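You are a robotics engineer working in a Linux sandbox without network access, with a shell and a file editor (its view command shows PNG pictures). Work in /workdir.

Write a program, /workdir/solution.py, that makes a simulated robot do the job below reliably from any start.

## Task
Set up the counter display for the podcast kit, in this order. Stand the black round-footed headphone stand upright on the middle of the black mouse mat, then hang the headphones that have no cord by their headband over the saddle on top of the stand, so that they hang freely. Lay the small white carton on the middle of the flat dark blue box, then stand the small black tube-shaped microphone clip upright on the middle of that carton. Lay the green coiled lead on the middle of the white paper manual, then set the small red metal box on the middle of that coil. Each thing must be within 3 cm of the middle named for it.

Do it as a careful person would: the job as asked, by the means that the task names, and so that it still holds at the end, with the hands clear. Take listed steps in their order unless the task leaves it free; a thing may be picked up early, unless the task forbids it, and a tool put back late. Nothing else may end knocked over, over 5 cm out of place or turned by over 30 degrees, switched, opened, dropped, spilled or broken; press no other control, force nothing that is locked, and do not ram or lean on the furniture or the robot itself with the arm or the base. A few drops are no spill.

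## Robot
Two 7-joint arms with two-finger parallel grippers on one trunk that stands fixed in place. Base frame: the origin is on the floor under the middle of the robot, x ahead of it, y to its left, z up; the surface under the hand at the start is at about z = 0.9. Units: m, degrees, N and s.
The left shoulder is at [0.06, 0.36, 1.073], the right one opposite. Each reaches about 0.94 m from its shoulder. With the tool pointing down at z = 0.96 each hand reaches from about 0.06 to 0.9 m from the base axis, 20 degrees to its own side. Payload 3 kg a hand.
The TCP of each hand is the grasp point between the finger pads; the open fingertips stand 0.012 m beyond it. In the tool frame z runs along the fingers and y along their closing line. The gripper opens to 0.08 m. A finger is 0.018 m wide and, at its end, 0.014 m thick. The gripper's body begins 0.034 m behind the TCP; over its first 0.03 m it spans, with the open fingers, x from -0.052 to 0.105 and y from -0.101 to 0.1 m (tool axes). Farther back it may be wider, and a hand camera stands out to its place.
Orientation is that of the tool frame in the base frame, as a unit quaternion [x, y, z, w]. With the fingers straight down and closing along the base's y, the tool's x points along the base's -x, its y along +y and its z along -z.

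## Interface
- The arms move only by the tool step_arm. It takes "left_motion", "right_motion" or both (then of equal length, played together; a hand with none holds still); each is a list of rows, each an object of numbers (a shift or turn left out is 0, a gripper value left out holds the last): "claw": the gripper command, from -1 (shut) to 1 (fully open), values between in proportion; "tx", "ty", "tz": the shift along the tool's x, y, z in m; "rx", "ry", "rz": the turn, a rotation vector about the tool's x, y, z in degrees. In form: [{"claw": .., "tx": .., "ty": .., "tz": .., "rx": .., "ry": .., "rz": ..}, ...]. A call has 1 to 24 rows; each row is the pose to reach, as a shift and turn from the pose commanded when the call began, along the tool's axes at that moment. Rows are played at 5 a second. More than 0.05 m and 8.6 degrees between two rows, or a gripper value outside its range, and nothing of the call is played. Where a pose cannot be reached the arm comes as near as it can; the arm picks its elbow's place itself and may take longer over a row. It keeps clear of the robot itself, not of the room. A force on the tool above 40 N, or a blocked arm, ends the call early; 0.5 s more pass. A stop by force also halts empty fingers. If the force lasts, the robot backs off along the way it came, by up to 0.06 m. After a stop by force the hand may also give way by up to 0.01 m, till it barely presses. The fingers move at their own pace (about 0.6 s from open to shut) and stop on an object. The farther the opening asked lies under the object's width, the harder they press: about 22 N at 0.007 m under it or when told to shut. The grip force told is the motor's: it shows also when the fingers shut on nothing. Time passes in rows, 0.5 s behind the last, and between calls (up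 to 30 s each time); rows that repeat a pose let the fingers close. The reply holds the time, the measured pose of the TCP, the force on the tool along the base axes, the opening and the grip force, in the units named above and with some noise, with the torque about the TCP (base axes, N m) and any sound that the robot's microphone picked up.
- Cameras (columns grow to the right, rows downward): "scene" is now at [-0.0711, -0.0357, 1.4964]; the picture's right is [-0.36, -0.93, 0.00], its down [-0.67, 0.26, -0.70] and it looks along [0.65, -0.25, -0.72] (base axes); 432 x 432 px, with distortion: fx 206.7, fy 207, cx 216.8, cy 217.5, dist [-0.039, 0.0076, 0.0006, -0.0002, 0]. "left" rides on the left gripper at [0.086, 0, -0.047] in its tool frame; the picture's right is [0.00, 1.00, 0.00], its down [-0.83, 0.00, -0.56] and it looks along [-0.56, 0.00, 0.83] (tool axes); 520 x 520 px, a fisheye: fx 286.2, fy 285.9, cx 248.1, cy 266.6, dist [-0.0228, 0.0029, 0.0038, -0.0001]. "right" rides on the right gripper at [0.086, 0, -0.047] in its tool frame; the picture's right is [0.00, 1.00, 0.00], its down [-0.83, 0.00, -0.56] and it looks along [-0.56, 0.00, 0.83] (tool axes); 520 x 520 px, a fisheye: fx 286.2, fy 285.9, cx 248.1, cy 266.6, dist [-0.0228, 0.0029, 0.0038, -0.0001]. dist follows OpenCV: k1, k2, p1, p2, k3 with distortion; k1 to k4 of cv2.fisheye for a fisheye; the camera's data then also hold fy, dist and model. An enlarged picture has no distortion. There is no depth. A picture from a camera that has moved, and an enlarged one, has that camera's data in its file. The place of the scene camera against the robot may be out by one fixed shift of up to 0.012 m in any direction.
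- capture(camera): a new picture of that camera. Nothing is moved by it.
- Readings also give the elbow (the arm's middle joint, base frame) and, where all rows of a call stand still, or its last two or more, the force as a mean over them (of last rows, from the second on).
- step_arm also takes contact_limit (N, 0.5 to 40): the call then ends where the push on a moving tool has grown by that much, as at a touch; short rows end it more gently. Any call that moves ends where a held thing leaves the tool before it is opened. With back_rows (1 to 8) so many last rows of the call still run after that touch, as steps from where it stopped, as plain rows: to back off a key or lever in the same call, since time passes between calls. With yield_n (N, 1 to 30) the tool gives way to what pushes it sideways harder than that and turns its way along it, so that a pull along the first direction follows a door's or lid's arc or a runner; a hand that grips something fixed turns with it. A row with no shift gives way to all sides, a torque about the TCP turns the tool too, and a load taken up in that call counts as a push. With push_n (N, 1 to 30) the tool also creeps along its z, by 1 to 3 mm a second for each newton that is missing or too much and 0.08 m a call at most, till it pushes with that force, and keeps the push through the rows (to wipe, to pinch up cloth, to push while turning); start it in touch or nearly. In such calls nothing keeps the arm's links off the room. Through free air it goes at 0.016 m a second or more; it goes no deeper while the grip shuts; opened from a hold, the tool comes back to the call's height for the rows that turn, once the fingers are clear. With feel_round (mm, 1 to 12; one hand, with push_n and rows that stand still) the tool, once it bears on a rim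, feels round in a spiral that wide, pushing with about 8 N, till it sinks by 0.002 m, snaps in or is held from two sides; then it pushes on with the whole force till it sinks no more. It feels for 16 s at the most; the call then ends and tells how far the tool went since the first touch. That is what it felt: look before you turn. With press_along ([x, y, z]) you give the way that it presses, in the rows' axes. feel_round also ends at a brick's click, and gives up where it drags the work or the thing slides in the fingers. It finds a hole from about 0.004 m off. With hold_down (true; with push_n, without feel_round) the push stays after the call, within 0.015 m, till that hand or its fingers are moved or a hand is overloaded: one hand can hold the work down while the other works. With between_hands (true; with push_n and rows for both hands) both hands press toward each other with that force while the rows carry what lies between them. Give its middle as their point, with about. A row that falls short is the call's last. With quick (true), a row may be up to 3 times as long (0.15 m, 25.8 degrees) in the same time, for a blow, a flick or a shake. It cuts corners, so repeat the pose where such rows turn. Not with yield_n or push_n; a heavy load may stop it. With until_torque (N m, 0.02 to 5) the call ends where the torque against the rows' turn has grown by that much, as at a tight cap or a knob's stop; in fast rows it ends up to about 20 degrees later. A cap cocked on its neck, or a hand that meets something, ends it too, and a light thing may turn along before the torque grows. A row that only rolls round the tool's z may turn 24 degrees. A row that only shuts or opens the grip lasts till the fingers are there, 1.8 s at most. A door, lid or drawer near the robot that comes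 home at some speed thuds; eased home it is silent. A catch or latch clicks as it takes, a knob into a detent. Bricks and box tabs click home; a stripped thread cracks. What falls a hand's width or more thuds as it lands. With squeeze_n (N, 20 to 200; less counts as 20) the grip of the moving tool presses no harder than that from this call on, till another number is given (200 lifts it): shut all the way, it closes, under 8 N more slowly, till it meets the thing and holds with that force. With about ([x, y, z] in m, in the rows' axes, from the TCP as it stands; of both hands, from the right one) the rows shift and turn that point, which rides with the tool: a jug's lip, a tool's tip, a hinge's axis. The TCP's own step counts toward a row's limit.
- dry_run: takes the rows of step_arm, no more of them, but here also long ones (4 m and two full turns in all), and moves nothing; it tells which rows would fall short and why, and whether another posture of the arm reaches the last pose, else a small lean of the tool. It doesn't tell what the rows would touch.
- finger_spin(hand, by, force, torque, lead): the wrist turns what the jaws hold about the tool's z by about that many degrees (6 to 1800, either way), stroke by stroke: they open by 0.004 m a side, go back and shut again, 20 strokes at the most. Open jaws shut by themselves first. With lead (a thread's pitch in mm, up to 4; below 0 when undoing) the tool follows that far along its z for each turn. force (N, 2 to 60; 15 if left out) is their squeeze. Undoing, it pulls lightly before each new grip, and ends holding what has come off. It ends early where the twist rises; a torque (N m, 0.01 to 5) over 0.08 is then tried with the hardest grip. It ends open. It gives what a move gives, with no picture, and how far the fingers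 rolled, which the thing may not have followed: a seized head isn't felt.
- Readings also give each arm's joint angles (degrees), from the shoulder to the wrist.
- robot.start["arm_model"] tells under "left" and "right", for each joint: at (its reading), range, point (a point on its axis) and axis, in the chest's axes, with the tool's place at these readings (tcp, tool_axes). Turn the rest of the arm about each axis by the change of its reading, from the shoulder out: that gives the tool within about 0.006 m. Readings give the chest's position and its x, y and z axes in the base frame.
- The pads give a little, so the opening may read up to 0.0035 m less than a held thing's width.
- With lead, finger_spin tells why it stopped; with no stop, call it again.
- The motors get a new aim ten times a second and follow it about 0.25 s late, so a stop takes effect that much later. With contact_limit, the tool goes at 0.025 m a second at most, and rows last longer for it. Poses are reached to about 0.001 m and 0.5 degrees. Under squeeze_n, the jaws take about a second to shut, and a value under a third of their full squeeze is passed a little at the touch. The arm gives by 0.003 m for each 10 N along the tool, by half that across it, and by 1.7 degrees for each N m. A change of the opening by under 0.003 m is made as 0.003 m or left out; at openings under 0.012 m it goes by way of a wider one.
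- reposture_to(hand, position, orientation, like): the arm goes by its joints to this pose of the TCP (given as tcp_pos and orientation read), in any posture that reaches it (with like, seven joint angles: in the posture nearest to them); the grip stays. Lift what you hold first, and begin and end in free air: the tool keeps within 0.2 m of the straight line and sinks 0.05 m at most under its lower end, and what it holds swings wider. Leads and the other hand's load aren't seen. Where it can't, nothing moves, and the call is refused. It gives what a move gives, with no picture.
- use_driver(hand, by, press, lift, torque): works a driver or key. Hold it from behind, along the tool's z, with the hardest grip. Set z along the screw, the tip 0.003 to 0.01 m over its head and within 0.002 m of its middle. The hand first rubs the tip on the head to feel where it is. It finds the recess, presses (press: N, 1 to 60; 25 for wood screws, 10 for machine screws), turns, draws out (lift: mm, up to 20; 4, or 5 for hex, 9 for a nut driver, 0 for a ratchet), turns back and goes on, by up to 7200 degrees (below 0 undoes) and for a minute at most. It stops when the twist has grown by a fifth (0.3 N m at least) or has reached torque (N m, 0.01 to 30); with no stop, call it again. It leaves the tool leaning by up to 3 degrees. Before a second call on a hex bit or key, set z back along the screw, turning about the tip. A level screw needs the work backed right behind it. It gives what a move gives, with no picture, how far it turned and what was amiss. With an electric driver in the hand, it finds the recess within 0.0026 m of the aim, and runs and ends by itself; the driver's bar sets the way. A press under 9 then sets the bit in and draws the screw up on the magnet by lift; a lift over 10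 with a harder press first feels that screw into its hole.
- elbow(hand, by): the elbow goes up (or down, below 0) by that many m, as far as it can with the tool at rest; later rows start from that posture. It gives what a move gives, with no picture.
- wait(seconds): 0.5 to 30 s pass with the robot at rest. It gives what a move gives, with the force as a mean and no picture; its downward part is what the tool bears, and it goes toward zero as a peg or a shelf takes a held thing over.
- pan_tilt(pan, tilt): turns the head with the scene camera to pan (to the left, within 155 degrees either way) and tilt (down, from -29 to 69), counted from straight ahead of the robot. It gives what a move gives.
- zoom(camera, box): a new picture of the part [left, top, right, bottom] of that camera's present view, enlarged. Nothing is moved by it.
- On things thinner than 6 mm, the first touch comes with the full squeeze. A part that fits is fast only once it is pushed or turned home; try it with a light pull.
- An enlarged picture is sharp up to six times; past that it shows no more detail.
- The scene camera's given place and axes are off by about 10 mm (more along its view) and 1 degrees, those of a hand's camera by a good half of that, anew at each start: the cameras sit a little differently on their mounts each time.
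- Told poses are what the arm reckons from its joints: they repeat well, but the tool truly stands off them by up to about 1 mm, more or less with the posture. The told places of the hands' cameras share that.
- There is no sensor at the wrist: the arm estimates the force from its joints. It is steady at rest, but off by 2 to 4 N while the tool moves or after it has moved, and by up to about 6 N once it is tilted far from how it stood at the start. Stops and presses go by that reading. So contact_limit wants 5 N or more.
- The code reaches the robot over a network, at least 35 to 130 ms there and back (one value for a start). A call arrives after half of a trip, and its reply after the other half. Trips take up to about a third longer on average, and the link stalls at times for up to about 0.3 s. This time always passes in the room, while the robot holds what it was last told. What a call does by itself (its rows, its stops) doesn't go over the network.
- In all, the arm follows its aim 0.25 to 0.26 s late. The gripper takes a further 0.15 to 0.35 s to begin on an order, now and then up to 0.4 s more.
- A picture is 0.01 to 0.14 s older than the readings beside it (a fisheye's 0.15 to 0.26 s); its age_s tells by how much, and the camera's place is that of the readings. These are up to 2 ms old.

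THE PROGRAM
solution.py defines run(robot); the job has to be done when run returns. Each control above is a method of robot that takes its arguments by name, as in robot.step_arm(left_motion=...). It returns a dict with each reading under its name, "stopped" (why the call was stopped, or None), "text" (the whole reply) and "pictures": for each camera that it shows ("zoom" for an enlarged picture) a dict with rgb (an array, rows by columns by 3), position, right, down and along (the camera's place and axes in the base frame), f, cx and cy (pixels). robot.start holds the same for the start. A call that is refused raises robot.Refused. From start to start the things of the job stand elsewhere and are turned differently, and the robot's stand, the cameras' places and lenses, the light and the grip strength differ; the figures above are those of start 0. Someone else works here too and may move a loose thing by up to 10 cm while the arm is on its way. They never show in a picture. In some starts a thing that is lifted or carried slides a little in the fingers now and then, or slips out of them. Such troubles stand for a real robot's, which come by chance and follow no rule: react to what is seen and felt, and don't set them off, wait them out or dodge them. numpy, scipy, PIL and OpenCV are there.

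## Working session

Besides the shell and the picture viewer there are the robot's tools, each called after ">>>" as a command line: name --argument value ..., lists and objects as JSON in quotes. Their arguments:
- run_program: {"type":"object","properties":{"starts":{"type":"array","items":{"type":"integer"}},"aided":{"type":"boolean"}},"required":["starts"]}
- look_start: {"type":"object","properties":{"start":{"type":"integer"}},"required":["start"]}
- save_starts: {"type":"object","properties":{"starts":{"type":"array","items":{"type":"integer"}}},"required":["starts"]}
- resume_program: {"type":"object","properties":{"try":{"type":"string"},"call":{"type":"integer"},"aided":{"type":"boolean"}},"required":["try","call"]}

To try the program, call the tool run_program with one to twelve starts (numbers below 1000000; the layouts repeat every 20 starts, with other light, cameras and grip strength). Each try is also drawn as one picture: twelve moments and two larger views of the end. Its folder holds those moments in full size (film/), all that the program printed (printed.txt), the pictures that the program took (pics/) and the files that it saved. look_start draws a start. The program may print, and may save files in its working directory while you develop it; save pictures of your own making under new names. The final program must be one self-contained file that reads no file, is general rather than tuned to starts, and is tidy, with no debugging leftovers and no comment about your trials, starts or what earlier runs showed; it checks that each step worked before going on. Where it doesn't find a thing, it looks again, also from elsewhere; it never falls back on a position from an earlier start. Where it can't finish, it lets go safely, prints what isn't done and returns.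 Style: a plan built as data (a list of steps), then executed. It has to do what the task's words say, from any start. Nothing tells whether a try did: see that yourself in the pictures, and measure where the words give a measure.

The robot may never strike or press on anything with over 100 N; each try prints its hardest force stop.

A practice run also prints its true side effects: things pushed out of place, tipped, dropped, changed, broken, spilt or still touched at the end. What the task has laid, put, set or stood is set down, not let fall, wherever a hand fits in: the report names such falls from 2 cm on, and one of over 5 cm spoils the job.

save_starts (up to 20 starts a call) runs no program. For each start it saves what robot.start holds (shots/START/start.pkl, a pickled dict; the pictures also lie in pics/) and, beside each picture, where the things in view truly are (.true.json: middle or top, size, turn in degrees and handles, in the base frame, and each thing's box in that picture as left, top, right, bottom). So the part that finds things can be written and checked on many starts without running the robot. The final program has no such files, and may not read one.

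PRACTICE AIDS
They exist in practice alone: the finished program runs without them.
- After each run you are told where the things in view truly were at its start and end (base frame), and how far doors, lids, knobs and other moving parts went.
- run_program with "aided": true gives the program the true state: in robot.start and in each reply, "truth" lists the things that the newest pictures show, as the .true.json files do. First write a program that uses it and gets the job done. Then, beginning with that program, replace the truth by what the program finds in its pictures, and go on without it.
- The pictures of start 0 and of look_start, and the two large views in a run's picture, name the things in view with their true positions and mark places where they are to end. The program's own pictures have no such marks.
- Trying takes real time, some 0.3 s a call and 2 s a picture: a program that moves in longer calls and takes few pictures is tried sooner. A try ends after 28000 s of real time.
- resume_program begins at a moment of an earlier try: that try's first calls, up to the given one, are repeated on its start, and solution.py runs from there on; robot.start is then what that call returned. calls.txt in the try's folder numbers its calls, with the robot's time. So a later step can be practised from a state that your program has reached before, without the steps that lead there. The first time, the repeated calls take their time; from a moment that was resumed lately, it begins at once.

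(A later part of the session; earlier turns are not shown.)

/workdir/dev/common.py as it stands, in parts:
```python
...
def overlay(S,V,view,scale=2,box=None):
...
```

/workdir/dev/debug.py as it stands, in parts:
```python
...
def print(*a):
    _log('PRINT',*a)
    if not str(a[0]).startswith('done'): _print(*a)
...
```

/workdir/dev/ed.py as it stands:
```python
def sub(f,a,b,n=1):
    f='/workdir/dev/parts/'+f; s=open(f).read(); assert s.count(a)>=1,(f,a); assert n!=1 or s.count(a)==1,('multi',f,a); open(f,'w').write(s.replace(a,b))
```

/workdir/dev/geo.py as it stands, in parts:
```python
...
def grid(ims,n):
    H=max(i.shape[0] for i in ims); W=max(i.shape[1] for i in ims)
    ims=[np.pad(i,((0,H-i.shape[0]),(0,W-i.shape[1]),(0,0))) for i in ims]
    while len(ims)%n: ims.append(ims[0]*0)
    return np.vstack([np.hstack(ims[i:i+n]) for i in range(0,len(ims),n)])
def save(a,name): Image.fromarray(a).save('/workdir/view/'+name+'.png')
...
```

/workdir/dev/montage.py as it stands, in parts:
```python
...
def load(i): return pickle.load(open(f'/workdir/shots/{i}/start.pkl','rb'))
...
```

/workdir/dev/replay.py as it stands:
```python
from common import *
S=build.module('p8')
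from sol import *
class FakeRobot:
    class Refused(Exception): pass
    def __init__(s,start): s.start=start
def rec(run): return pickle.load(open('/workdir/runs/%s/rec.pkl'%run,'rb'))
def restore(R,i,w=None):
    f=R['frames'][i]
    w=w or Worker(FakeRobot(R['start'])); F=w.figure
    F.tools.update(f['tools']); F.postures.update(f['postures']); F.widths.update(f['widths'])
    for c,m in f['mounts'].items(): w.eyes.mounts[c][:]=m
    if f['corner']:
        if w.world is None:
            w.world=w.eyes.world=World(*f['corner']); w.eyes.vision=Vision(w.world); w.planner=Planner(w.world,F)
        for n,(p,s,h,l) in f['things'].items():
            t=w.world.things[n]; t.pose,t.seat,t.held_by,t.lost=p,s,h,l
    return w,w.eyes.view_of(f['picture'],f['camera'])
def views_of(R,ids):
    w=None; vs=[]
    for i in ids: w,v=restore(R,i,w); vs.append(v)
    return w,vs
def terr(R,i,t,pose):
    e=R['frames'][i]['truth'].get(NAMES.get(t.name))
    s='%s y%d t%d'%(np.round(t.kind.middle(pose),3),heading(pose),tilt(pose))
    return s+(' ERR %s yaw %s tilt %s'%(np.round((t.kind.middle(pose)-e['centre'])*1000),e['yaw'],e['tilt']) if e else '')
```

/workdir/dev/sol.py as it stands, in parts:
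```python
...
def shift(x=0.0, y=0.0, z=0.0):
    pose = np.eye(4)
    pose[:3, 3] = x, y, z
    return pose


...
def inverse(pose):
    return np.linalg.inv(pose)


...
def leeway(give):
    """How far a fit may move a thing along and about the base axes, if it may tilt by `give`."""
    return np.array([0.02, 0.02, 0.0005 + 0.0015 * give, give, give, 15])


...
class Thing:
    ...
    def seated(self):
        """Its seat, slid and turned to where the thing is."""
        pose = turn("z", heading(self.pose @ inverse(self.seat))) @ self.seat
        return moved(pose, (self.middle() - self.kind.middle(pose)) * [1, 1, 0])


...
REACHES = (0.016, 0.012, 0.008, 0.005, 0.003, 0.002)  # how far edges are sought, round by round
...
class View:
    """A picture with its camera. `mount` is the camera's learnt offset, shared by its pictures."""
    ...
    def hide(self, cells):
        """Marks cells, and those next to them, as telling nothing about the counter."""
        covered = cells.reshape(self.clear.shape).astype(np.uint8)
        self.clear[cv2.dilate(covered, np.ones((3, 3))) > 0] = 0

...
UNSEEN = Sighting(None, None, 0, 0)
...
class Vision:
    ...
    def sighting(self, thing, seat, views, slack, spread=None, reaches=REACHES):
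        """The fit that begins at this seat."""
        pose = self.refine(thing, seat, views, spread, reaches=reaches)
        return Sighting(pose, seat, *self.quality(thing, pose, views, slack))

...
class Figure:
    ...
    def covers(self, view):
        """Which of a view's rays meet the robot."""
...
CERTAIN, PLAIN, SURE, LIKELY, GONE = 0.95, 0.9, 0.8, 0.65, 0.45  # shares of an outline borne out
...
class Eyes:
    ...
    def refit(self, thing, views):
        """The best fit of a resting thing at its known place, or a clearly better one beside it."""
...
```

```bash
cd /workdir/dev; grep -B1 "follow carton LOST q 0.62" ../runs/038_start1025/log.txt | head -1; cat > t_c.py <<'E'
from replay import *
import json
R=rec('038_start1025')
i=[k for k,f in enumerate(R['frames']) if f['n']==50][0]
w,v=restore(R,i); t=w.world.things['carton']; V=w.eyes.vision; ims=[]
base=R['frames'][i]['picture']
for n,xy in (('100',(0.534,-0.133)),('102',None),('105',None),('143',(0.543,-0.118)),('147',None),('159',None)):
    d=json.load(open('/workdir/runs/037_start1025/pics/%s_right.json'%n)); p={**base,**{k:d[k] for k in('position','right','down','along')},'rgb':cv2.imread('/workdir/runs/037_start1025/pics/%s_right.png'%n)[...,::-1].copy()}
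    if xy: t.pose=t.seat=shift(*xy,0.9)
    A=np.array([p['right'],p['down'],p['along']]); A0=np.array([base['right'],base['down'],base['along']])
    c0=np.eye(4); c0[:3,:3]=A0.T; c0[:3,3]=base['position']; c=np.eye(4); c[:3,:3]=A.T; c[:3,3]=p['position']
    w.figure.tools['right']=c@inverse(c0)@R['frames'][i]['tools']['right']
    v=View(p,'right',w.eyes.mounts['right']); v.hide(w.figure.covers(v)); p0=t.pose
    al=[V.sighting(t,t.seated(),[v],0.003,leeway(0.3),r) for r in (REACHES[3:],(),REACHES)]
    s=w.eyes.refit(t,[v]); print(n,'q %.2f n %d'%(s.quality,s.tested),((s.pose-p0)[:3,3]*1000).round(1),['%.2f %s'%(a.quality,((a.pose-p0)[:3,3]*1000).round()) for a in al])
    if s.quality>LIKELY: t.pose=s.pose
    if n in('102','105','147'): ims.append(cv2.resize(overlay(S,V,v),(380,380)))
j=[k for k,f in enumerate(R['frames']) if f['n']==59][0]; w,v=restore(R,j); ims.append(cv2.resize(overlay(S,w.eyes.vision,v),(380,380)))
save(grid(ims,4),'a')
E
python t_c.py
```

```text
[114.9 #59] capture right frame 25
100 q 0.87 n 92 [-0.2  0.7  1. ] ['0.87 [-0.  1.  1.]', '0.85 [0. 0. 0.]', '0.87 [-0.  1.  1.]']
102 q 0.93 n 70 [ 0.1 -0.7 -0.1] ['0.93 [ 0. -1. -0.]', '0.93 [ 0. -0. -1.]', '0.93 [ 0. -1. -0.]']
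105 q 0.87 n 34 [  0.5 -20.   -1. ] ['0.71 [ 0.  0. -1.]', '0.67 [ 0. -0. -1.]', '0.87 [  0. -20.  -1.]']
143 q 0.93 n 70 [-0.3  0.1  1.4] ['0.93 [-0.  0.  1.]', '0.93 [0. 0. 0.]', '0.93 [-0.  0.  1.]']
147 q 0.87 n 34 [  0.  -19.1  -0.9] ['0.63 [ 0.  0. -1.]', '0.59 [ 0. -0. -1.]', '0.87 [  0. -19.  -1.]']
159 q 0.87 n 34 [-0.1 -1.   0.2] ['0.87 [-0. -1.  0.]', '0.87 [ 0. -0. -0.]', '0.87 [-0. -0.  0.]']
```

View /workdir/view/a.png

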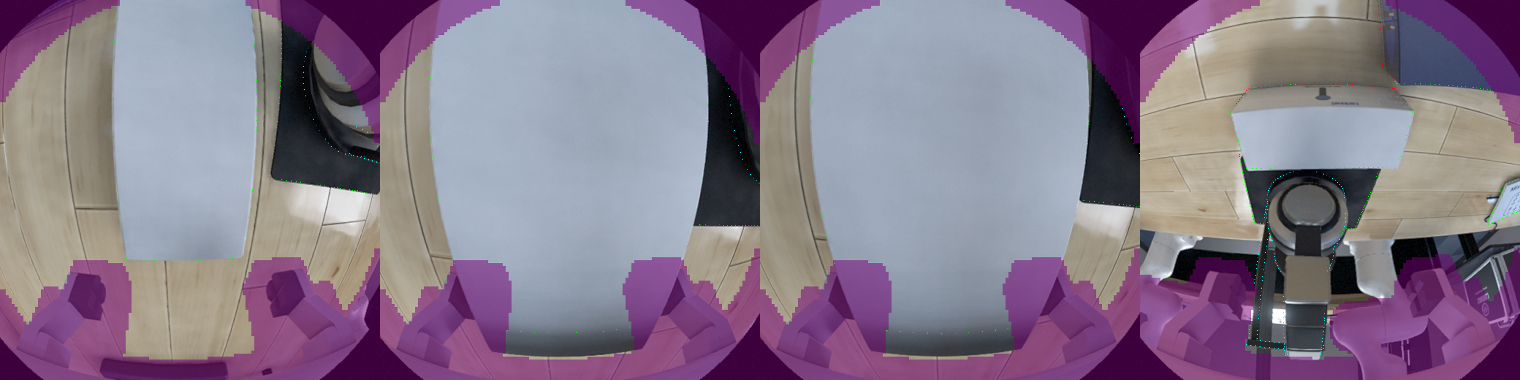

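```bash
cd /workdir; sed -n '128,139p' runs/037_start1025/calls.txt; cat > solution.py <<'E'
def run(robot):
    print(robot.start["text"][:900])
    for t in robot.start.get("truth", []):
        if "carton" in t["name"]:
            print(t)
E
```

```text
128 269.2 s capture
129 271.2 s step_arm
130 273.8 s reposture_to
131 273.9 s capture
132 274.0 s capture
133 274.1 s capture
134 282.9 s reposture_to
135 283.0 s capture
136 284.5 s step_arm
137 284.6 s capture
138 285.8 s step_arm
139 288.2 s step_arm
```

```bash
cd /workdir; awk '$1>=100 && $1<=122 {printf "%s %s %s; ", $1,$2,$4}' runs/037_start1025/calls.txt
```

```text
100 222.2 step_arm; 101 222.3 capture; 102 224.2 step_arm; 103 227.4 reposture_to; 104 227.5 capture; 105 227.6 capture; 106 227.8 capture; 107 236.5 reposture_to; 108 236.5 capture; 109 238.1 step_arm; 110 238.2 capture; 111 239.2 step_arm; 112 241.7 step_arm; 113 241.8 capture; 114 243.6 step_arm; 115 245.8 step_arm; 116 247.4 wait; 117 249.8 step_arm; 118 252.1 reposture_to; 119 252.2 capture; 120 252.4 capture; 121 252.5 capture; 122 263.9 reposture_to; 
```

>>> resume_program --try "037_start1025" --call 115 --aided true

```text
start 1025: the program ran to its end; ended at 246 s after 0 calls; force stops 0; side effects: mic carton was dropped, not set down; microphone carton was let fall 7 cm into its place; picture: runs/039_start1025/film.png
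truly, at the start (base frame, m): headphone stand middle [0.334, 0.101, 1.011], turned 106.0 degrees; mouse mat middle [0.372, -0.178, 0.901], turned 85.0 degrees; spare headphones middle [0.302, -0.413, 1.004], turned 118.0 degrees; headphone stand saddle top [0.334, 0.101, 1.121], turned 106.0 degrees; microphone carton middle [0.534, -0.133, 0.93], turned 0.0 degrees; adapter box middle [0.662, -0.348, 0.925], turned 10.0 degrees; microphone clip middle [0.36, 0.308, 0.935], turned -167.0 degrees; coiled lead middle [0.687, -0.653, 0.915], turned -81.0 degrees; manual middle [0.392, -0.692, 0.907], turned -69.0 degrees; direct box middle [0.566, -0.603, 0.912], turned -97.0 degrees
truly, at the end (base frame, m): headphone stand middle [0.373, -0.176, 1.014], turned -5.0 degrees; mouse mat middle [0.372, -0.178, 0.901], turned 85.0 degrees; spare headphones middle [0.373, -0.174, 1.032], turned 174.0 degrees; headphone stand saddle top [0.373, -0.176, 1.124], turned -5.0 degrees; microphone carton middle [0.543, -0.118, 0.93], turned 0.0 degrees; adapter box middle [0.662, -0.348, 0.925], turned 10.0 degrees; microphone clip middle [0.36, 0.308, 0.935], turned -167.0 degrees; coiled lead middle [0.687, -0.653, 0.915], turned -81.0 degrees; manual middle [0.392, -0.692, 0.907], turned -69.0 degrees; direct box middle [0.566, -0.603, 0.912], turned -97.0 degrees; channel four treble knob middle [0.589, 0.243, 0.944], turned to 135.0 degrees (shut 0.0, open 270.0); channel four bass knob middle [0.546, 0.243, 0.944], turned to 70.0 degrees (shut 0.0, open 270.0); channel four level knob middle [0.503, 0.243, 0.944], turned to 110.0 degrees (shut 0.0, open 270.0); channel four input middle [0.64, 0.243, 0.929], slid to -0.0 (shut 0.0, open 0.0); channel three treble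 knob middle [0.589, 0.293, 0.944], turned to 70.0 degrees (shut 0.0, open 270.0); channel three bass knob middle [0.546, 0.293, 0.944], turned to 110.0 degrees (shut 0.0, open 270.0)
truly, parts that move: channel four level knob turns from 0 (shut) to 270 (open) degrees: 110 at the start, 110 to 110 on the way, 110 at the end; channel four bass knob turns from 0 (shut) to 270 (open) degrees: 70 at the start, 70 to 70 on the way, 70 at the end; channel three level knob turns from 0 (shut) to 270 (open) degrees: 160 at the start, 160 to 160 on the way, 160 at the end; channel three bass knob turns from 0 (shut) to 270 (open) degrees: 110 at the start, 110 to 110 on the way, 110 at the end; channel four treble knob turns from 0 (shut) to 270 (open) degrees: 135 at the start, 135 to 135 on the way, 135 at the end; channel two level knob turns from 0 (shut) to 270 (open) degrees: 135 at the start, 135 to 135 on the way, 135 at the end; case lid turns from 0 (shut) to 88 (open) degrees: 0 at the start, 0 to 0 on the way, 0 at the end; channel four input slides from 0 (shut) to 0 (open) mm: -0 at the start, -0 to -0 on the way, -0 at the end
clock: 245.8
left_tcp_pos: [0.3798, 0.32, 1.4198]
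left_orientation: [0.34, 0.94, 0.001, -0.002]
left_ft_force: [-0.9, -0.5, 0.6]
left_ft_torque: [-0.11, -0.01, 0.19]
left_width: 0.06
left_grip_force: 0.2
left_joint angles: [7.4, -28.5, -0.1, 93.5, -0.2, 115.1, -32.6]
left_elbow: [-0.0179, 0.3699, 1.39]
right_tcp_pos: [0.5732, -0.0962, 1.0206]
right_orientation: [0.714, -0.688, 0.096, 0.088]
right_ft_force: [-1.6, 1.0, 0.5]
right_ft_torque: [-0.1, -0.15, 0.03]
right_width: 0.0589
right_grip_force: 0.0
right_joint angles: [31.3, 11.6, -0.3, 110.4, -14.5, 65.8, -54.3]
right_elbow: [0.1831, -0.2862, 1.366]
right joints allow a turn about the tool's z of: [170.0, -150.0]
chest position: [-0.0003, 0.0001, 1.0729]
chest axes: [[1.0, 0.0, 0.0003], [0.0, 1.0, -0.0001], [-0.0003, 0.0001, 1.0]]
head pan, tilt: [-13.8, 49.4]
stopped in row 8 (right hand): the held thing left the tool; the commanded 
{'name': 'microphone carton', 'centre': [0.543, -0.118, 0.93], 'size': [0.07, 0.16, 0.06], 'yaw': 0.0, 'tilt': 0, 'foot_top_z': [0.9, 0.96]}
```

```bash
cd /workdir/dev; ls; wc -l parts/*; grep -n "leap" -n parts/*; grep -n "TRIES\|alarms" parts/*
```

```text
build.py
col.py
common.py
debug.py
draw.py
e.py
e1.py
e2.py
e3.py
e4.py
e5.py
ed.py
explib.py
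final_v1.py
final_v2.py
final_v3.py
geo.py
kin.py
last_full.py
lg
mk.py
montage.py
mounts12.pkl
odd
parts
parts_v1
replay.py
shape0.py
show.py
sm
sol.py
t.py
t1.py
t_62.py
t_arm.py
t_ax.py
t_b.py
t_bias.py
t_c.py
t_clipfall.py
t_close.py
t_coil.py
t_drop.py
t_edge.py
t_f.py
t_f2.py
t_f3.py
t_fall.py
t_find.py
t_h.py
t_ink.py
t_lean.py
t_move.py
t_move2.py
t_oth.py
t_pad.py
t_pic.py
t_plan.py
t_q.py
t_r.py
t_shape.py
t_side.py
t_synth.py
t_w.py
x_coil.py
x_lean.py
   216 parts/p1_geometry.py
   308 parts/p2_kit.py
   403 parts/p3_vision.py
   158 parts/p4_arm.py
   483 parts/p5_planner.py
   220 parts/p6_body.py
   351 parts/p7_worker.py
    27 parts/p8_plan.py
  2166 total
parts/p6_body.py:142:            leap = ramp(gap(sighting.pose, seat)[0], 0.004, 0.01) if len(views) == 1 else 0
parts/p6_body.py:143:            score = sighting.quality - handicap - 0.1 * leap
parts/p2_kit.py:217:    has not been set down since; alarms: how often it was doubted at this place; misses: how often
parts/p2_kit.py:226:    alarms: int = 0
parts/p6_body.py:179:                thing.alarms = 0
parts/p6_body.py:186:        if quality < demanded - 0.12 * thing.alarms:
parts/p6_body.py:187:            thing.lost, thing.alarms = True, thing.alarms + 1
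parts/p7_worker.py:5:TRIES = 9  # transfers begun for one step, at the most
parts/p7_worker.py:129:            final = bears or hangs or tries[step] >= TRIES
parts/p7_worker.py:328:        thing.held_by, thing.seat, thing.fell, thing.alarms = None, seat, False, 0
parts/p7_worker.py:346:        thing.held_by, thing.lost, thing.fell, thing.alarms = None, True, True, 0
```

```bash
cd /workdir/dev; cat parts/p6_body.py; cat t_c.py
```

```text
# ------------------------------------------------------------------------------------------------
# Moving and looking
# ------------------------------------------------------------------------------------------------

CAMERAS = (*HANDS, "scene")
MOST_ROWS = 24
TOUCH = 6  # N
CERTAIN, PLAIN, SURE, LIKELY, GONE = 0.95, 0.9, 0.8, 0.65, 0.45  # shares of an outline borne out
ENOUGH = 25  # points of an outline that tell whether the thing is there
STRAY = (0.25, 2.0)  # how far from its last place a thing is looked for, first and then
LOOKOUTS = {
    "left": [shift(0.38, y, 1.42) @ turn("z", 35) @ POINTING_DOWN for y in (0.15, 0.08, 0.0)],
    "right": [shift(0.36, -0.58, 1.4) @ turn("z", -35) @ POINTING_DOWN],
}


class Trouble(Exception):
    """Something has not gone as planned."""


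class Body:
    """The robot's controls, in terms of poses."""

    def __init__(self, robot):
        self.robot, self.figure = robot, Figure(robot.start)

    def call(self, control, **arguments):
        try:
            reply = getattr(self.robot, control)(**arguments)
        except self.robot.Refused as refusal:
            raise Trouble(f"{control} was refused: {refusal}") from refusal
        self.figure.read(reply)
        return reply

    def play(self, hand, poses, opening=None, **options):
        """Plays the poses as rows; tells why they were stopped, if they were."""
        claw = {} if opening is None else {"claw": 2 * opening / FULL_OPENING - 1}
        for first in range(0, len(poses), MOST_ROWS):
            local = inverse(self.figure.tools[hand]) @ np.array(poses[first:first + MOST_ROWS])
            numbers = np.c_[local[:, :3, 3], np.degrees(rotation_vector(local[:, :3, :3]))].tolist()
            rows = [dict(zip(("tx", "ty", "tz", "rx", "ry", "rz"), row), **claw) for row in numbers]
            stopped = self.call("step_arm", **{hand + "_motion": rows}, **options)["stopped"]
            if stopped:
                return stopped
        return None

    def follow(self, hand, route, opening=None, step=0.045):
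        """Moves the tool along a route, easing into and out of each of its legs."""
        poses = []
        for start, end in zip([self.figure.tools[hand]] + list(route), route):
            distance, angle = gap(start, end)
            count = int(np.ceil(1.5 * max(distance / step, angle / 8) - 0.02))
            poses += [between(start, end, 3 * share ** 2 - 2 * share ** 3)
                      for share in np.linspace(0, 1, count + 1)[1:]]
        stopped = self.play(hand, poses + [route[-1]], opening)
        distance, angle = gap(self.figure.tools[hand], route[-1])
        if stopped or distance > 0.008 or angle > 4:
            raise Trouble(stopped or "the arm fell short of its aim")

    def feel(self, hand, end, step):
        """Moves the tool straight to a pose until it touches something; tells whether it did."""
        stopped = self.play(hand, sampled([self.figure.tools[hand], end], step, 2), contact_limit=TOUCH)
        return bool(stopped)

    def set_jaws(self, hand, opening):
        claw = 2 * opening / FULL_OPENING - 1
        self.call("step_arm", **{hand + "_motion": [{"claw": claw}] * 2})

    def reposture(self, hand, posture):
        tool = self.figure.arms[hand].pose(posture)
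        reply = self.call("reposture_to", hand=hand, position=tool[:3, 3].tolist(),
                          orientation=Rotation.from_matrix(tool[:3, :3]).as_quat().tolist(),
                          like=np.degrees(posture).tolist())
        if reply["stopped"]:
            raise Trouble(reply["stopped"])


class Eyes:
    """Takes pictures, and keeps what is known of the things in step with them."""

    def __init__(self, body):
        self.body, self.figure = body, body.figure
        self.mounts = {camera: np.zeros(6) for camera in CAMERAS}
        self.world = self.vision = None

    def view_of(self, picture, camera):
        view = View(picture, camera, self.mounts[camera])
        view.hide(self.figure.covers(view))
        return view

    def look(self, *cameras):
        return [self.view_of(self.body.call("capture", camera=camera)["pictures"][camera], camera)
                for camera in cameras]

    def jaws_in(self, views):
        """The open pads of the hands whose views these are, each with a view that shows them."""
        return [(Thing("pads", OPEN_PADS, self.figure.tools[view.camera]),
                 View(view.picture, view.camera, view.mount)) for view in views if view.camera in HANDS]

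    def find_counter(self, views, jaws):
        """Places the room by the counter's front edge and its right end."""
        Vision(World(0, 0)).calibrate(views, jaws)
        hands = [view for view in views if view.camera in HANDS]
        front, _ = strongest_step(hands, 0, np.arange(0.05, 0.45, 0.002), np.arange(-0.8, 0.6, 0.01))
        right, _ = strongest_step([view for view in views if view.camera == "right"], 1,
                                  np.arange(-1.45, -0.7, 0.003), front + np.arange(0.03, 0.35, 0.005))
        self.world = World(front, right)
        self.vision = Vision(self.world)

    @staticmethod
    def accept(thing, sighting):
        thing.pose, thing.seat, thing.lost = sighting.pose, sighting.seat, False

    def find_all(self, views, jaws):
        """Finds the things that stand on the counter and the cameras' offsets, in rounds: as the
        offsets become known, the things that are still unsure are searched for anew."""
        counter = [(COUNTER_TOP, self.world.bounds(0.02))]
        for trusted, demanded in ((SURE, SURE), (SURE, LIKELY), (SURE, GONE), (CERTAIN, LIKELY)):
            unsure = [thing for thing in self.world.things.values()
                      if thing.lost or self.vision.quality(thing, thing.pose, views)[0] < trusted]
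            for thing in unsure:
                thing.pose, thing.lost = None, True
            for thing in unsure:
                sighting = self.vision.search(thing, views, counter, slack=0.004)
                if sighting.quality > demanded:
                    self.accept(thing, sighting)
            if unsure:
                self.vision.calibrate(views, jaws)
        for thing in self.world.others(None):
            sighting = self.vision.sighting(thing, thing.seated(), views, 0.002)
            self.accept(thing, self.vision.best_twin(thing, sighting, views, 0.002))
        self.vision.calibrate(views, jaws)
        for thing in self.world.others(None):
            if tilt(thing.pose) > 1:
                thing.seat = thing.pose

    def refit(self, thing, views):
        """The best fit of a resting thing at its known place, or a clearly better one beside it."""
        seat, best, bar = thing.seated(), UNSEEN, -1
        for reaches, handicap in ((REACHES[3:], 0), ((), 0.03), (REACHES, 0.02)):
            sighting = self.vision.sighting(thing, seat, views, 0.003, leeway(0.3), reaches)
            leap = ramp(gap(sighting.pose, seat)[0], 0.004, 0.01) if len(views) == 1 else 0
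            score = sighting.quality - handicap - 0.1 * leap
            if score > bar:
                best, bar = sighting, score
            if bar > PLAIN:
                break
        return best

    def seek(self, thing, views, reach):
        """The best sighting of the thing within reach of its last place, resting in any way."""
        bounds = self.world.bounds()
        if thing.pose is not None:
            around = thing.middle()[:2, None] + [-reach, reach]
            bounds = np.clip(around, bounds[:, :1], bounds[:, 1:])
        sighting = self.vision.search(thing, views, self.world.floors(thing, bounds), thing.kind.rests)
        if sighting.quality > GONE:
            sighting = self.vision.best_twin(thing, sighting, views, 0.003)
            if tilt(sighting.pose) > 45:
                sighting = self.vision.loose_fit(thing, sighting.pose, views, REACHES[2:] + REACHES[3:])
        if 0.3 < sighting.quality < 0.95:
            sighting = self.vision.askew(thing, sighting, views)
        return sighting

    def locate(self, thing, views):
        """Puts a lost thing where the views show it best; tells how well they do."""
        best = UNSEEN
        if thing.pose is not None and not thing.fell and self.vision.credible(thing, thing.pose, views):
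            best = self.refit(thing, views)
        bar = max(best.quality + 0.1, LIKELY)
        for reach in STRAY:
            elsewhere = self.seek(thing, views, reach)
            if elsewhere.quality > bar:
                best, bar = elsewhere, elsewhere.quality + 0.05
            if best.quality > PLAIN:
                break
        if best.quality > LIKELY:
            if thing.pose is not None and gap(best.pose, thing.pose)[0] > 0.01:
                thing.alarms = 0
            self.accept(thing, best)
        return best.quality

    @staticmethod
    def judge(thing, quality, demanded):
        """Marks a thing as lost if it shows too poorly; each false alarm makes that less strict."""
        if quality < demanded - 0.12 * thing.alarms:
            thing.lost, thing.alarms = True, thing.alarms + 1

    def follow(self, thing, views, demanded):
        """Brings a resting thing's pose up to date, or marks it as lost."""
        sighting = self.refit(thing, views)
        if sighting.tested > ENOUGH:
            if sighting.quality > LIKELY:
                self.accept(thing, sighting)
            self.judge(thing, sighting.quality, demanded)

    def check_others(self, thing, views):
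        """Raises Trouble if one of the other things, being well in view, has left its place."""
        for other in self.world.others(thing):
            quality, tested = self.vision.quality(other, other.pose, views, 0.006)
            if tested > max(ENOUGH, other.kind.solid.radius / 0.0015):
                self.judge(other, quality, GONE)
                if other.lost:
                    raise Trouble(f"{other.name} not where it was")

    def check_top(self, thing, view):
        """Raises Trouble if a box that has fallen shows by its print that it lies another way up."""
        if thing.kind.printed and (tilt(thing.pose) > 80 or thing.fell and tilt(thing.pose) < 10):
            sighting = self.vision.by_print(thing, view)
            if sighting:
                self.accept(thing, sighting)
                raise Trouble(f"{thing.name} lying another way up")

    def follow_held(self, thing, views):
        """Brings the pose of a thing in the hand up to date, where it has slid down in the fingers."""
        axes = self.figure.tools[thing.held_by][:3, :3]
        pose = self.vision.refine(thing, thing.pose, views, np.array([0.005, 0.001, 0.005, 2, 8, 2]), axes)
        before, after = (self.vision.quality(thing, place, views)[0] for place in (thing.pose, pose))
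        if after > max(before + 0.2, LIKELY) and thing.kind.middle(pose)[2] < thing.middle()[2] + 0.003:
            thing.pose = pose
from replay import *
import json
R=rec('038_start1025')
i=[k for k,f in enumerate(R['frames']) if f['n']==50][0]
w,v=restore(R,i); t=w.world.things['carton']; V=w.eyes.vision; ims=[]
base=R['frames'][i]['picture']
for n,xy in (('100',(0.534,-0.133)),('102',None),('105',None),('143',(0.543,-0.118)),('147',None),('159',None)):
    d=json.load(open('/workdir/runs/037_start1025/pics/%s_right.json'%n)); p={**base,**{k:d[k] for k in('position','right','down','along')},'rgb':cv2.imread('/workdir/runs/037_start1025/pics/%s_right.png'%n)[...,::-1].copy()}
    if xy: t.pose=t.seat=shift(*xy,0.9)
    A=np.array([p['right'],p['down'],p['along']]); A0=np.array([base['right'],base['down'],base['along']])
    c0=np.eye(4); c0[:3,:3]=A0.T; c0[:3,3]=base['position']; c=np.eye(4); c[:3,:3]=A.T; c[:3,3]=p['position']
    w.figure.tools['right']=c@inverse(c0)@R['frames'][i]['tools']['right']
    v=View(p,'right',w.eyes.mounts['right']); v.hide(w.figure.covers(v)); p0=t.pose
    al=[V.sighting(t,t.seated(),[v],0.003,leeway(0.3),r) for r in (REACHES[3:],(),REACHES)]
    s=w.eyes.refit(t,[v]); print(n,'q %.2f n %d'%(s.quality,s.tested),((s.pose-p0)[:3,3]*1000).round(1),['%.2f %s'%(a.quality,((a.pose-p0)[:3,3]*1000).round()) for a in al])
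    if s.quality>LIKELY: t.pose=s.pose
    if n in('102','105','147'): ims.append(cv2.resize(overlay(S,V,v),(380,380)))
j=[k for k,f in enumerate(R['frames']) if f['n']==59][0]; w,v=restore(R,j); ims.append(cv2.resize(overlay(S,w.eyes.vision,v),(380,380)))
save(grid(ims,4),'a')
```

```bash
cd /workdir/dev; cat parts/p7_worker.py; cat parts/p8_plan.py; python t_c.py
```

```text
# ------------------------------------------------------------------------------------------------
# Doing the work
# ------------------------------------------------------------------------------------------------

TRIES = 9  # transfers begun for one step, at the most
CENTRED = 0.015  # a thing that is farther from its place is set down anew
ALLOWED = 0.027  # the same for one that hangs, bears another, or has had all its tries
OVERSHOOT = 0.012  # how far below its expected place a thing is lowered in search of a touch
PRESS = 10  # N, on a thing that is dragged


class Worker:
    """Carries out steps, and checks each of them."""

    def __init__(self, robot):
        self.body = Body(robot)
        self.figure, self.eyes = self.body.figure, Eyes(self.body)
        self.world = self.planner = None

    # Looking about

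    def survey(self):
        """Finds the counter and the things, from where the hands start and from further places."""
        eyes = self.eyes
        views = [eyes.view_of(self.body.robot.start["pictures"][camera], camera) for camera in CAMERAS]
        jaws = eyes.jaws_in(views)

        def add_view(hand):
            views.extend(eyes.look(hand))
            jaws.extend(eyes.jaws_in(views[-1:]))

        with contextlib.suppress(Trouble):
            self.body.follow("right", LOOKOUTS["right"])
        add_view("right")
        eyes.find_counter(views, jaws)
        self.world, self.planner = eyes.world, Planner(eyes.world, self.figure)
        for hand, places in (("right", PARKS), ("left", LOOKOUTS), ("left", PARKS)):
            with contextlib.suppress(Trouble):
                self.go(hand, self.planner.posture_at(hand, places[hand]))
                add_view(hand)
        views.extend(eyes.look("scene"))
        eyes.find_all(views, jaws)
        self.find_lost(views)

    def review(self):
        """Brings all things up to date by all cameras, with the hands out of the way."""
        self.clear_hands()
        views = self.eyes.look(*CAMERAS)
        lost = [thing for thing in self.world.things.values() if thing.lost]
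        for thing in lost:
            self.eyes.locate(thing, views)
        for thing in self.world.others(None):
            self.eyes.follow(thing, views, PLAIN if thing in lost else SURE)
        self.find_lost(views)

    def find_lost(self, views):
        """Looks for the lost things in these views, and for the unclear ones from further places."""
        lost = [thing for thing in self.world.things.values() if thing.lost]
        unclear = [thing for thing in lost if self.eyes.locate(thing, views) < PLAIN]
        for thing in unclear:
            thing.lost, more = True, list(views)
            for hand, lookouts in self.lookouts_for(thing) if thing.misses < 2 else ():
                with contextlib.suppress(Trouble):
                    self.park(OTHER[hand])
                    self.go(hand, self.planner.posture_at(hand, lookouts))
                    more += self.eyes.look(hand)
                if self.eyes.locate(thing, more) > LIKELY:
                    break
            else:
                thing.misses += 1

    def lookouts_for(self, thing):
        """Hands, each with poses to look from: at the thing's last place, then all over the counter."""
        places = [(self.world.front + 0.33, y) for y in (-0.65, -0.3, 0.1, 0.45)]
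        if thing.pose is not None:
            places.insert(0, thing.middle()[:2])
        return [("left" if y > -0.1 else "right",
                 [shift(x, y, z) @ turn("z", yaw) @ shift(-0.1) @ POINTING_DOWN
                  for z in (1.22, 1.32) for yaw in (0, -40, 40)]) for x, y in places]

    # Moving an empty arm

    def go(self, hand, posture):
        way = None if posture is None else self.planner.transit(hand, posture)
        if way is None:
            raise Trouble(f"the {hand} arm has no clear way")
        for stop in way:
            self.body.reposture(hand, stop)

    def park(self, hand):
        """Takes an arm out of the way; where that fails, once more from a little higher up."""
        park = self.planner.parks[hand]
        if np.abs(self.figure.postures[hand] - park).max() > np.radians(15):
            try:
                self.go(hand, park)
            except Trouble:
                self.body.follow(hand, [raised(self.figure.tools[hand], ABOVE)])
                self.go(hand, park)

    def withdraw(self, hand):
        """Draws the fingers back and up, as far as the arm reaches."""
        with contextlib.suppress(Trouble):
            self.body.follow(hand, way_to(self.figure.tools[hand])[1:], step=0.03)

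    def clear_hands(self):
        for hand in HANDS:
            with contextlib.suppress(Trouble):
                self.park(hand)

    # Working through the plan

    def offset(self, step):
        """How far the step's thing is from its place; infinite if it does not rest on its base."""
        thing, base = self.world.things[step.thing], self.world.things[step.base]
        if thing.lost or base.lost or thing.held_by:
            return np.inf
        place = inverse(base.pose) @ thing.pose
        distance = length(place[:2, 3])
        level = max(tilt(place), tilt(base.pose)) < 15 and abs(place[2, 3] - step.height) < 0.01
        return distance if level and distance < base.kind.solid.radius else np.inf

    def pending(self, plan, tries):
        """The steps that are still to be done and can be, in their order."""
        things = self.world.things
        steps, unfit = [], {name for name, thing in things.items() if thing.lost}
        for step in plan:
            bears = any(later.base == step.thing and np.isfinite(self.offset(later)) for later in plan)
            hangs = any(step.entry) and np.isfinite(self.offset(step))
            final = bears or hangs or tries[step] >= TRIES
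            centred = 0 if things[step.thing].fell else CENTRED + step.aside / 2
            if self.offset(step) < (ALLOWED if final else centred):
                continue
            if final or unfit & {step.thing, step.base}:
                unfit.add(step.thing)
            else:
                steps.append(step)
        return steps

    def execute(self, plan):
        """Makes one transfer after another, each followed by a review, until nothing is pending."""
        tries = dict.fromkeys(plan, 0)
        while steps := self.pending(plan, tries):
            tries[steps[0]] += 1
            try:
                self.transfer(*self.choose(steps))
            except Trouble as trouble:
                print(f"{steps[0].words}: {trouble}")
            self.review()

    def choose(self, steps):
        """The next thing to move, its base (None for the counter) and the transfer."""
        step = steps[0]
        thing, base = self.world.things[step.thing], self.world.things[step.base]
        early = self.planner.early_move(steps)
        if early:
            return early[0], None, early[1]
        goals = self.planner.goals(step, steps[1:])
        direct = self.planner.transfer(thing, base, goals)
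        cost = direct.cost - goals[0].cost if direct else np.inf
        staged = self.planner.staging(step) if cost > EASY else None
        if staged and staged.cost + (1 if tilt(staged.goal.pose) < 45 else 3) < cost:
            return thing, None, staged
        if direct:
            return thing, base, direct
        freeing = self.planner.removal(thing, base) or self.planner.slide(thing)
        if freeing is None:
            raise Trouble(f"no way to move the {thing.name}")
        return thing, None, freeing

    def transfer(self, thing, base, transfer):
        """Takes a thing and sets it down on its base; puts it back where that cannot be done."""
        hold, planned = transfer.hold, transfer.goal
        anchor = np.eye(4) if base is None else inverse(base.pose)

        def goal():
            change = anchor if base is None else base.pose @ anchor
            return Goal(change @ planned.pose, change[:3, :3] @ planned.entry)

        self.approach(thing, hold)
        if hold.grip.opening == 0:
            self.drag(thing, hold.hand, (planned.pose - thing.pose)[:3, 3] * [1, 1, 0])
            return
        origin = thing.pose
        self.take(thing, hold)
        try:
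            self.deliver(thing, base, transfer, goal)
            self.release(thing, hold.grip.opening, goal().pose)
        finally:
            if thing.held_by:
                self.put_back(thing, hold.grip, origin)

    # Taking

    def aim(self, thing, hold, demanded):
        """The tool's pose at the grip, by a close look at the thing; and the view taken."""
        views = self.eyes.look(hold.hand)
        self.eyes.follow(thing, views, demanded)
        tool = min((thing.pose @ turn("z", spin) @ hold.grip.tool
                    for spin in range(0, 360, thing.kind.symmetry)), key=lambda tool: gap(tool, hold.tool)[1])
        distance, angle = gap(tool, hold.tool)
        if thing.lost or distance > 0.015 or angle > 12:
            raise Trouble(f"{thing.name} not where it was")
        return tool, views

    def approach(self, thing, hold):
        """Brings the open hand round the thing, correcting its aim by each look on the way."""
        hand, arm = hold.hand, self.figure.arms[hold.hand]
        self.park(OTHER[hand])
        posture = hold.posture
        for tool in way_to(hold.tool)[1:]:
            posture = arm.toward(posture, tool, 4)
        self.go(hand, posture)
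        tool, views = self.aim(thing, hold, LIKELY)
        self.eyes.check_top(thing, views[0])
        self.eyes.check_others(thing, views)
        try:
            self.body.follow(hand, [backed(tool, HOVER)], hold.grip.opening)
            tool, _ = self.aim(thing, hold, LIKELY)
            self.body.follow(hand, [backed(tool, HOVER - 0.012)])
            if self.body.feel(hand, tool, 0.005):
                if gap(self.figure.tools[hand], tool)[0] > 0.006:
                    shun(hold.grip, thing.kind)
                    raise Trouble(f"the fingers met something on their way to the {thing.name}")
                self.body.follow(hand, [backed(self.figure.tools[hand], 0.002)])
            distance, angle = gap(self.aim(thing, hold, GONE)[0], self.figure.tools[hand])
            if distance > 0.01 or angle > 10:
                raise Trouble(f"{thing.name} not between the fingers")
        except Trouble:
            self.body.follow(hand, way_to(tool)[1:])
            raise

    def take(self, thing, hold):
        hand = hold.hand
        self.body.set_jaws(hand, 0)
        tool = self.figure.tools[hand]
        if abs(self.figure.widths[hand] - hold.grip.width) > 0.006:
            shun(hold.grip, thing.kind)
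            thing.lost = True
            self.body.set_jaws(hand, hold.grip.opening)
            self.withdraw(hand)
            raise Trouble(f"the fingers did not close on the {thing.name} as they should")
        nominals = [inverse(hold.grip.tool) @ turn("z", spin) for spin in range(0, 360, thing.kind.symmetry)]
        nominal = min(nominals, key=lambda in_hand: gap(tool @ in_hand, thing.pose)[1])
        slid = (inverse(tool) @ thing.pose - nominal)[:3, 3] * [1, 0, 1]
        thing.held_by, thing.pose = hand, tool @ moved(nominal, slid)

    def drag(self, thing, hand, way):
        """Slides a thing along the counter, with the shut fingers pressing on its top."""
        tools = self.figure.tools
        if self.body.feel(hand, raised(tools[hand], -0.015), 0.002):
            self.body.play(hand, sampled([tools[hand]] * 4 + [moved(tools[hand], way)], 0.006), push_n=PRESS)
            thing.pose, thing.lost = moved(thing.pose, way), True
        self.withdraw(hand)

    # Carrying and setting down

    @contextlib.contextmanager
    def holding(self, thing):
        """Has a held thing go with the hand, and checks by the fingers that it is still held."""
        hand = thing.held_by
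        in_hand, width = inverse(self.figure.tools[hand]) @ thing.pose, self.figure.widths[hand]
        try:
            yield hand
        except Trouble:
            self.body.call("wait", seconds=1)
            raise
        finally:
            thing.pose = self.figure.tools[hand] @ in_hand
            if abs(self.figure.widths[hand] - width) > min(0.007, width / 2):
                self.let_go(thing)
                raise Trouble(f"{thing.name} slipped in the fingers")

    def carry(self, thing, route, step=0.03):
        with self.holding(thing) as hand:
            self.body.follow(hand, route, step=step)

    def route_to(self, thing, grip, goal):
        hand = thing.held_by
        hold = Hold(hand, grip, self.figure.tools[hand], self.figure.postures[hand])
        return self.planner.route(thing, hold, goal, 30)[0]

    def tool_for(self, thing, pose):
        """The tool's pose that brings the held thing to this pose."""
        return pose @ inverse(thing.pose) @ self.figure.tools[thing.held_by]

    def watch(self, thing, base):
        """Looks whether the held thing has slid, and whether its base is still in its place."""
        views = self.eyes.look(thing.held_by)
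        self.eyes.follow_held(thing, views)
        if base:
            if self.eyes.refit(base, views).quality < SURE:
                views += self.eyes.look(OTHER[thing.held_by], "scene")
            self.eyes.follow(base, views, LIKELY)
            if base.lost:
                self.eyes.locate(base, views)
            if base.lost:
                raise Trouble(f"{base.name} not where it was")

    def deliver(self, thing, base, transfer, goal):
        """Carries the held thing to its goal and lowers it until it rests there."""
        spare_route = transfer.route
        for highest in (0.014, 0.014, CLEAR, CLEAR):
            aimed = goal()
            route, spare_route = self.route_to(thing, transfer.hold.grip, aimed) or spare_route, None
            if route is None:
                raise Trouble(f"no clear way for the {thing.name}")
            self.carry(thing, route)
            self.watch(thing, base)
            if aimed.entry.any() and gap(goal().pose, aimed.pose)[0] < 0.015:
                over = self.tool_for(thing, raised(goal().pose, CLEAR))
                self.carry(thing, [moved(over, goal().entry), over], step=0.015)
                self.watch(thing, base)
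            if gap(goal().pose, aimed.pose)[0] < 0.015 and self.lower(thing, goal().pose, highest):
                return
        raise Trouble(f"{thing.name} not coming to rest on the place meant")

    def lower(self, thing, pose, highest):
        """Lowers the held thing until it touches; tells whether it did, at most this high over the pose."""
        self.carry(thing, [self.tool_for(thing, raised(pose, CLEAR - 0.006))])
        with self.holding(thing) as hand:
            touched = self.body.feel(hand, self.tool_for(thing, raised(pose, -OVERSHOOT)), 0.002)
        return touched and thing.pose[2, 3] < pose[2, 3] + highest

    def release(self, thing, opening, seat):
        """Opens the hand and draws it away from the thing."""
        hand = thing.held_by
        self.body.set_jaws(hand, opening)
        thing.held_by, thing.seat, thing.fell, thing.alarms = None, seat, False, 0
        thing.pose = thing.seated()
        self.withdraw(hand)

    def put_back(self, thing, grip, origin):
        """Sets a held thing down where it was taken from, or else where it is."""
        if thing.kind.axle and tilt(origin) < 10:
            origin = reclined(thing.kind, [origin], RECLINE)[0]
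        with contextlib.suppress(Trouble):
            route = self.route_to(thing, grip, Goal(raised(origin, 0.02)))
            if route:
                self.carry(thing, route)
        if thing.held_by:
            self.let_go(thing)

    def let_go(self, thing):
        """Sets down whatever the fingers still have of the thing, and draws the hand away."""
        hand = thing.held_by
        thing.held_by, thing.lost, thing.fell, thing.alarms = None, True, True, 0
        if self.figure.widths[hand] > 0.003:
            way_down = thing.kind.bottom(thing.pose) - COUNTER_TOP + OVERSHOOT
            self.body.feel(hand, raised(self.figure.tools[hand], -way_down), 0.004)
            self.body.set_jaws(hand, min(self.figure.widths[hand] + 0.02, FULL_OPENING))
        self.withdraw(hand)
# ------------------------------------------------------------------------------------------------
# The job
# ------------------------------------------------------------------------------------------------

PLAN = [
    Step("stand the headphone stand on the mouse mat", "stand", "mat", height=0.003),
    Step("hang the headphones over the stand's saddle", "headphones", "stand", height=0.022,
         turns=(0, 180), entry=(0, -0.075, 0)),
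    Step("lay the carton on the blue box", "carton", "blue box", height=0.05, crosswise=0.6),
    Step("stand the microphone clip on the carton", "clip", "carton", height=0.06),
    Step("lay the coiled lead on the manual", "coil", "manual", height=0.008),
    Step("set the red box on the coil", "red box", "coil", height=0.029, turns=(25, 155, 205, 335),
         aside=0.014),
]


def run(robot):
    worker = Worker(robot)
    try:
        worker.survey()
        worker.execute(PLAN)
        worker.clear_hands()
    except Trouble as trouble:
        print("stopped:", trouble)
    for step in PLAN:
        done = worker.world is not None and worker.offset(step) < ALLOWED
        print("done:" if done else "NOT DONE:", step.words)
100 q 0.87 n 92 [-0.2  0.7  1. ] ['0.87 [-0.  1.  1.]', '0.85 [0. 0. 0.]', '0.87 [-0.  1.  1.]']
102 q 0.93 n 70 [ 0.1 -0.7 -0.1] ['0.93 [ 0. -1. -0.]', '0.93 [ 0. -0. -1.]', '0.93 [ 0. -1. -0.]']
105 q 0.87 n 34 [  0.5 -20.   -1. ] ['0.71 [ 0.  0. -1.]', '0.67 [ 0. -0. -1.]', '0.87 [  0. -20.  -1.]']
143 q 0.93 n 70 [-0.3  0.1  1.4] ['0.93 [-0.  0.  1.]', '0.93 [0. 0. 0.]', '0.93 [-0.  0.  1.]']
147 q 0.87 n 34 [  0.  -19.1  -0.9] ['0.63 [ 0.  0. -1.]', '0.59 [ 0. -0. -1.]', '0.87 [  0. -19.  -1.]']
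159 q 0.87 n 34 [-0.1 -1.   0.2] ['0.87 [-0. -1.  0.]', '0.87 [ 0. -0. -0.]', '0.87 [-0. -0.  0.]']
```

```bash
cd /workdir/dev; python - <<'E'
from ed import sub
sub('p6_body.py','''        """The best fit of a resting thing at its known place, or a clearly better one beside it."""
        seat, best, bar = thing.seated(), UNSEEN, -1
''','''        """The best fit of a resting thing at its known place, or a clearly better one beside it.
        A single view is believed the less, the less it shows and the more false alarms there were."""
        seat, best, bar = thing.seated(), UNSEEN, -1
''')
sub('p6_body.py','''            score = sighting.quality - handicap - 0.1 * leap
''','''            doubt = 0.1 + 8 / max(sighting.tested, 1) + 0.2 * thing.alarms
            score = sighting.quality - handicap - doubt * leap
''')
sub('p7_worker.py','''        if thing.lost or distance > 0.015 or angle > 12:
            raise''','''        if thing.lost or distance > 0.015 or angle > 12:
            thing.alarms += not thing.lost
            raise''')
sub('p7_worker.py','TRIES = 9 ','TRIES = 12 ')
E
python mk.py; python t_c.py; cat ed.py; cat mk.py
```

```text
2296 lines
100 q 0.87 n 92 [-0.2  0.7  1. ] ['0.87 [-0.  1.  1.]', '0.85 [0. 0. 0.]', '0.87 [-0.  1.  1.]']
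102 q 0.93 n 70 [ 0.1 -0.7 -0.1] ['0.93 [ 0. -1. -0.]', '0.93 [ 0. -0. -1.]', '0.93 [ 0. -1. -0.]']
105 q 0.71 n 29 [ 0.5  0.5 -1. ] ['0.71 [ 0.  0. -1.]', '0.67 [ 0. -0. -1.]', '0.87 [  0. -20.  -1.]']
143 q 0.93 n 70 [-0.3  0.1  1.4] ['0.93 [-0.  0.  1.]', '0.93 [0. 0. 0.]', '0.93 [-0.  0.  1.]']
147 q 0.63 n 33 [ 0.2  0.5 -0.9] ['0.63 [ 0.  0. -1.]', '0.59 [ 0. -0. -1.]', '0.87 [  0. -19.  -1.]']
159 q 0.60 n 35 [ 0.1 -0.5 -0.8] ['0.60 [ 0. -0. -1.]', '0.60 [ 0. -0. -1.]', '0.87 [ -0. -19.  -1.]']
def sub(f,a,b,n=1):
    f='/workdir/dev/parts/'+f; s=open(f).read(); assert s.count(a)>=1,(f,a); assert n!=1 or s.count(a)==1,('multi',f,a); open(f,'w').write(s.replace(a,b))
import sys,build
s=build.source()
if 'final' not in sys.argv:
    s+=open('/workdir/dev/debug.py').read()
    for a in sys.argv[1:]: s+=a+'\n'
compile(s,'solution.py','exec'); open('/workdir/solution.py','w').write(s); print(len(s.split('\n')),'lines')
```

```bash
cd /workdir/dev; python mk.py final; cp ../solution.py final_v4.py; awk 'length>110' ../solution.py; grep -n "open(\|pickle\|truth" ../solution.py; md5sum ../solution.py
```

```text
2182 lines
dfd5312117aaee58383b47dc80561d64  ../solution.py
```

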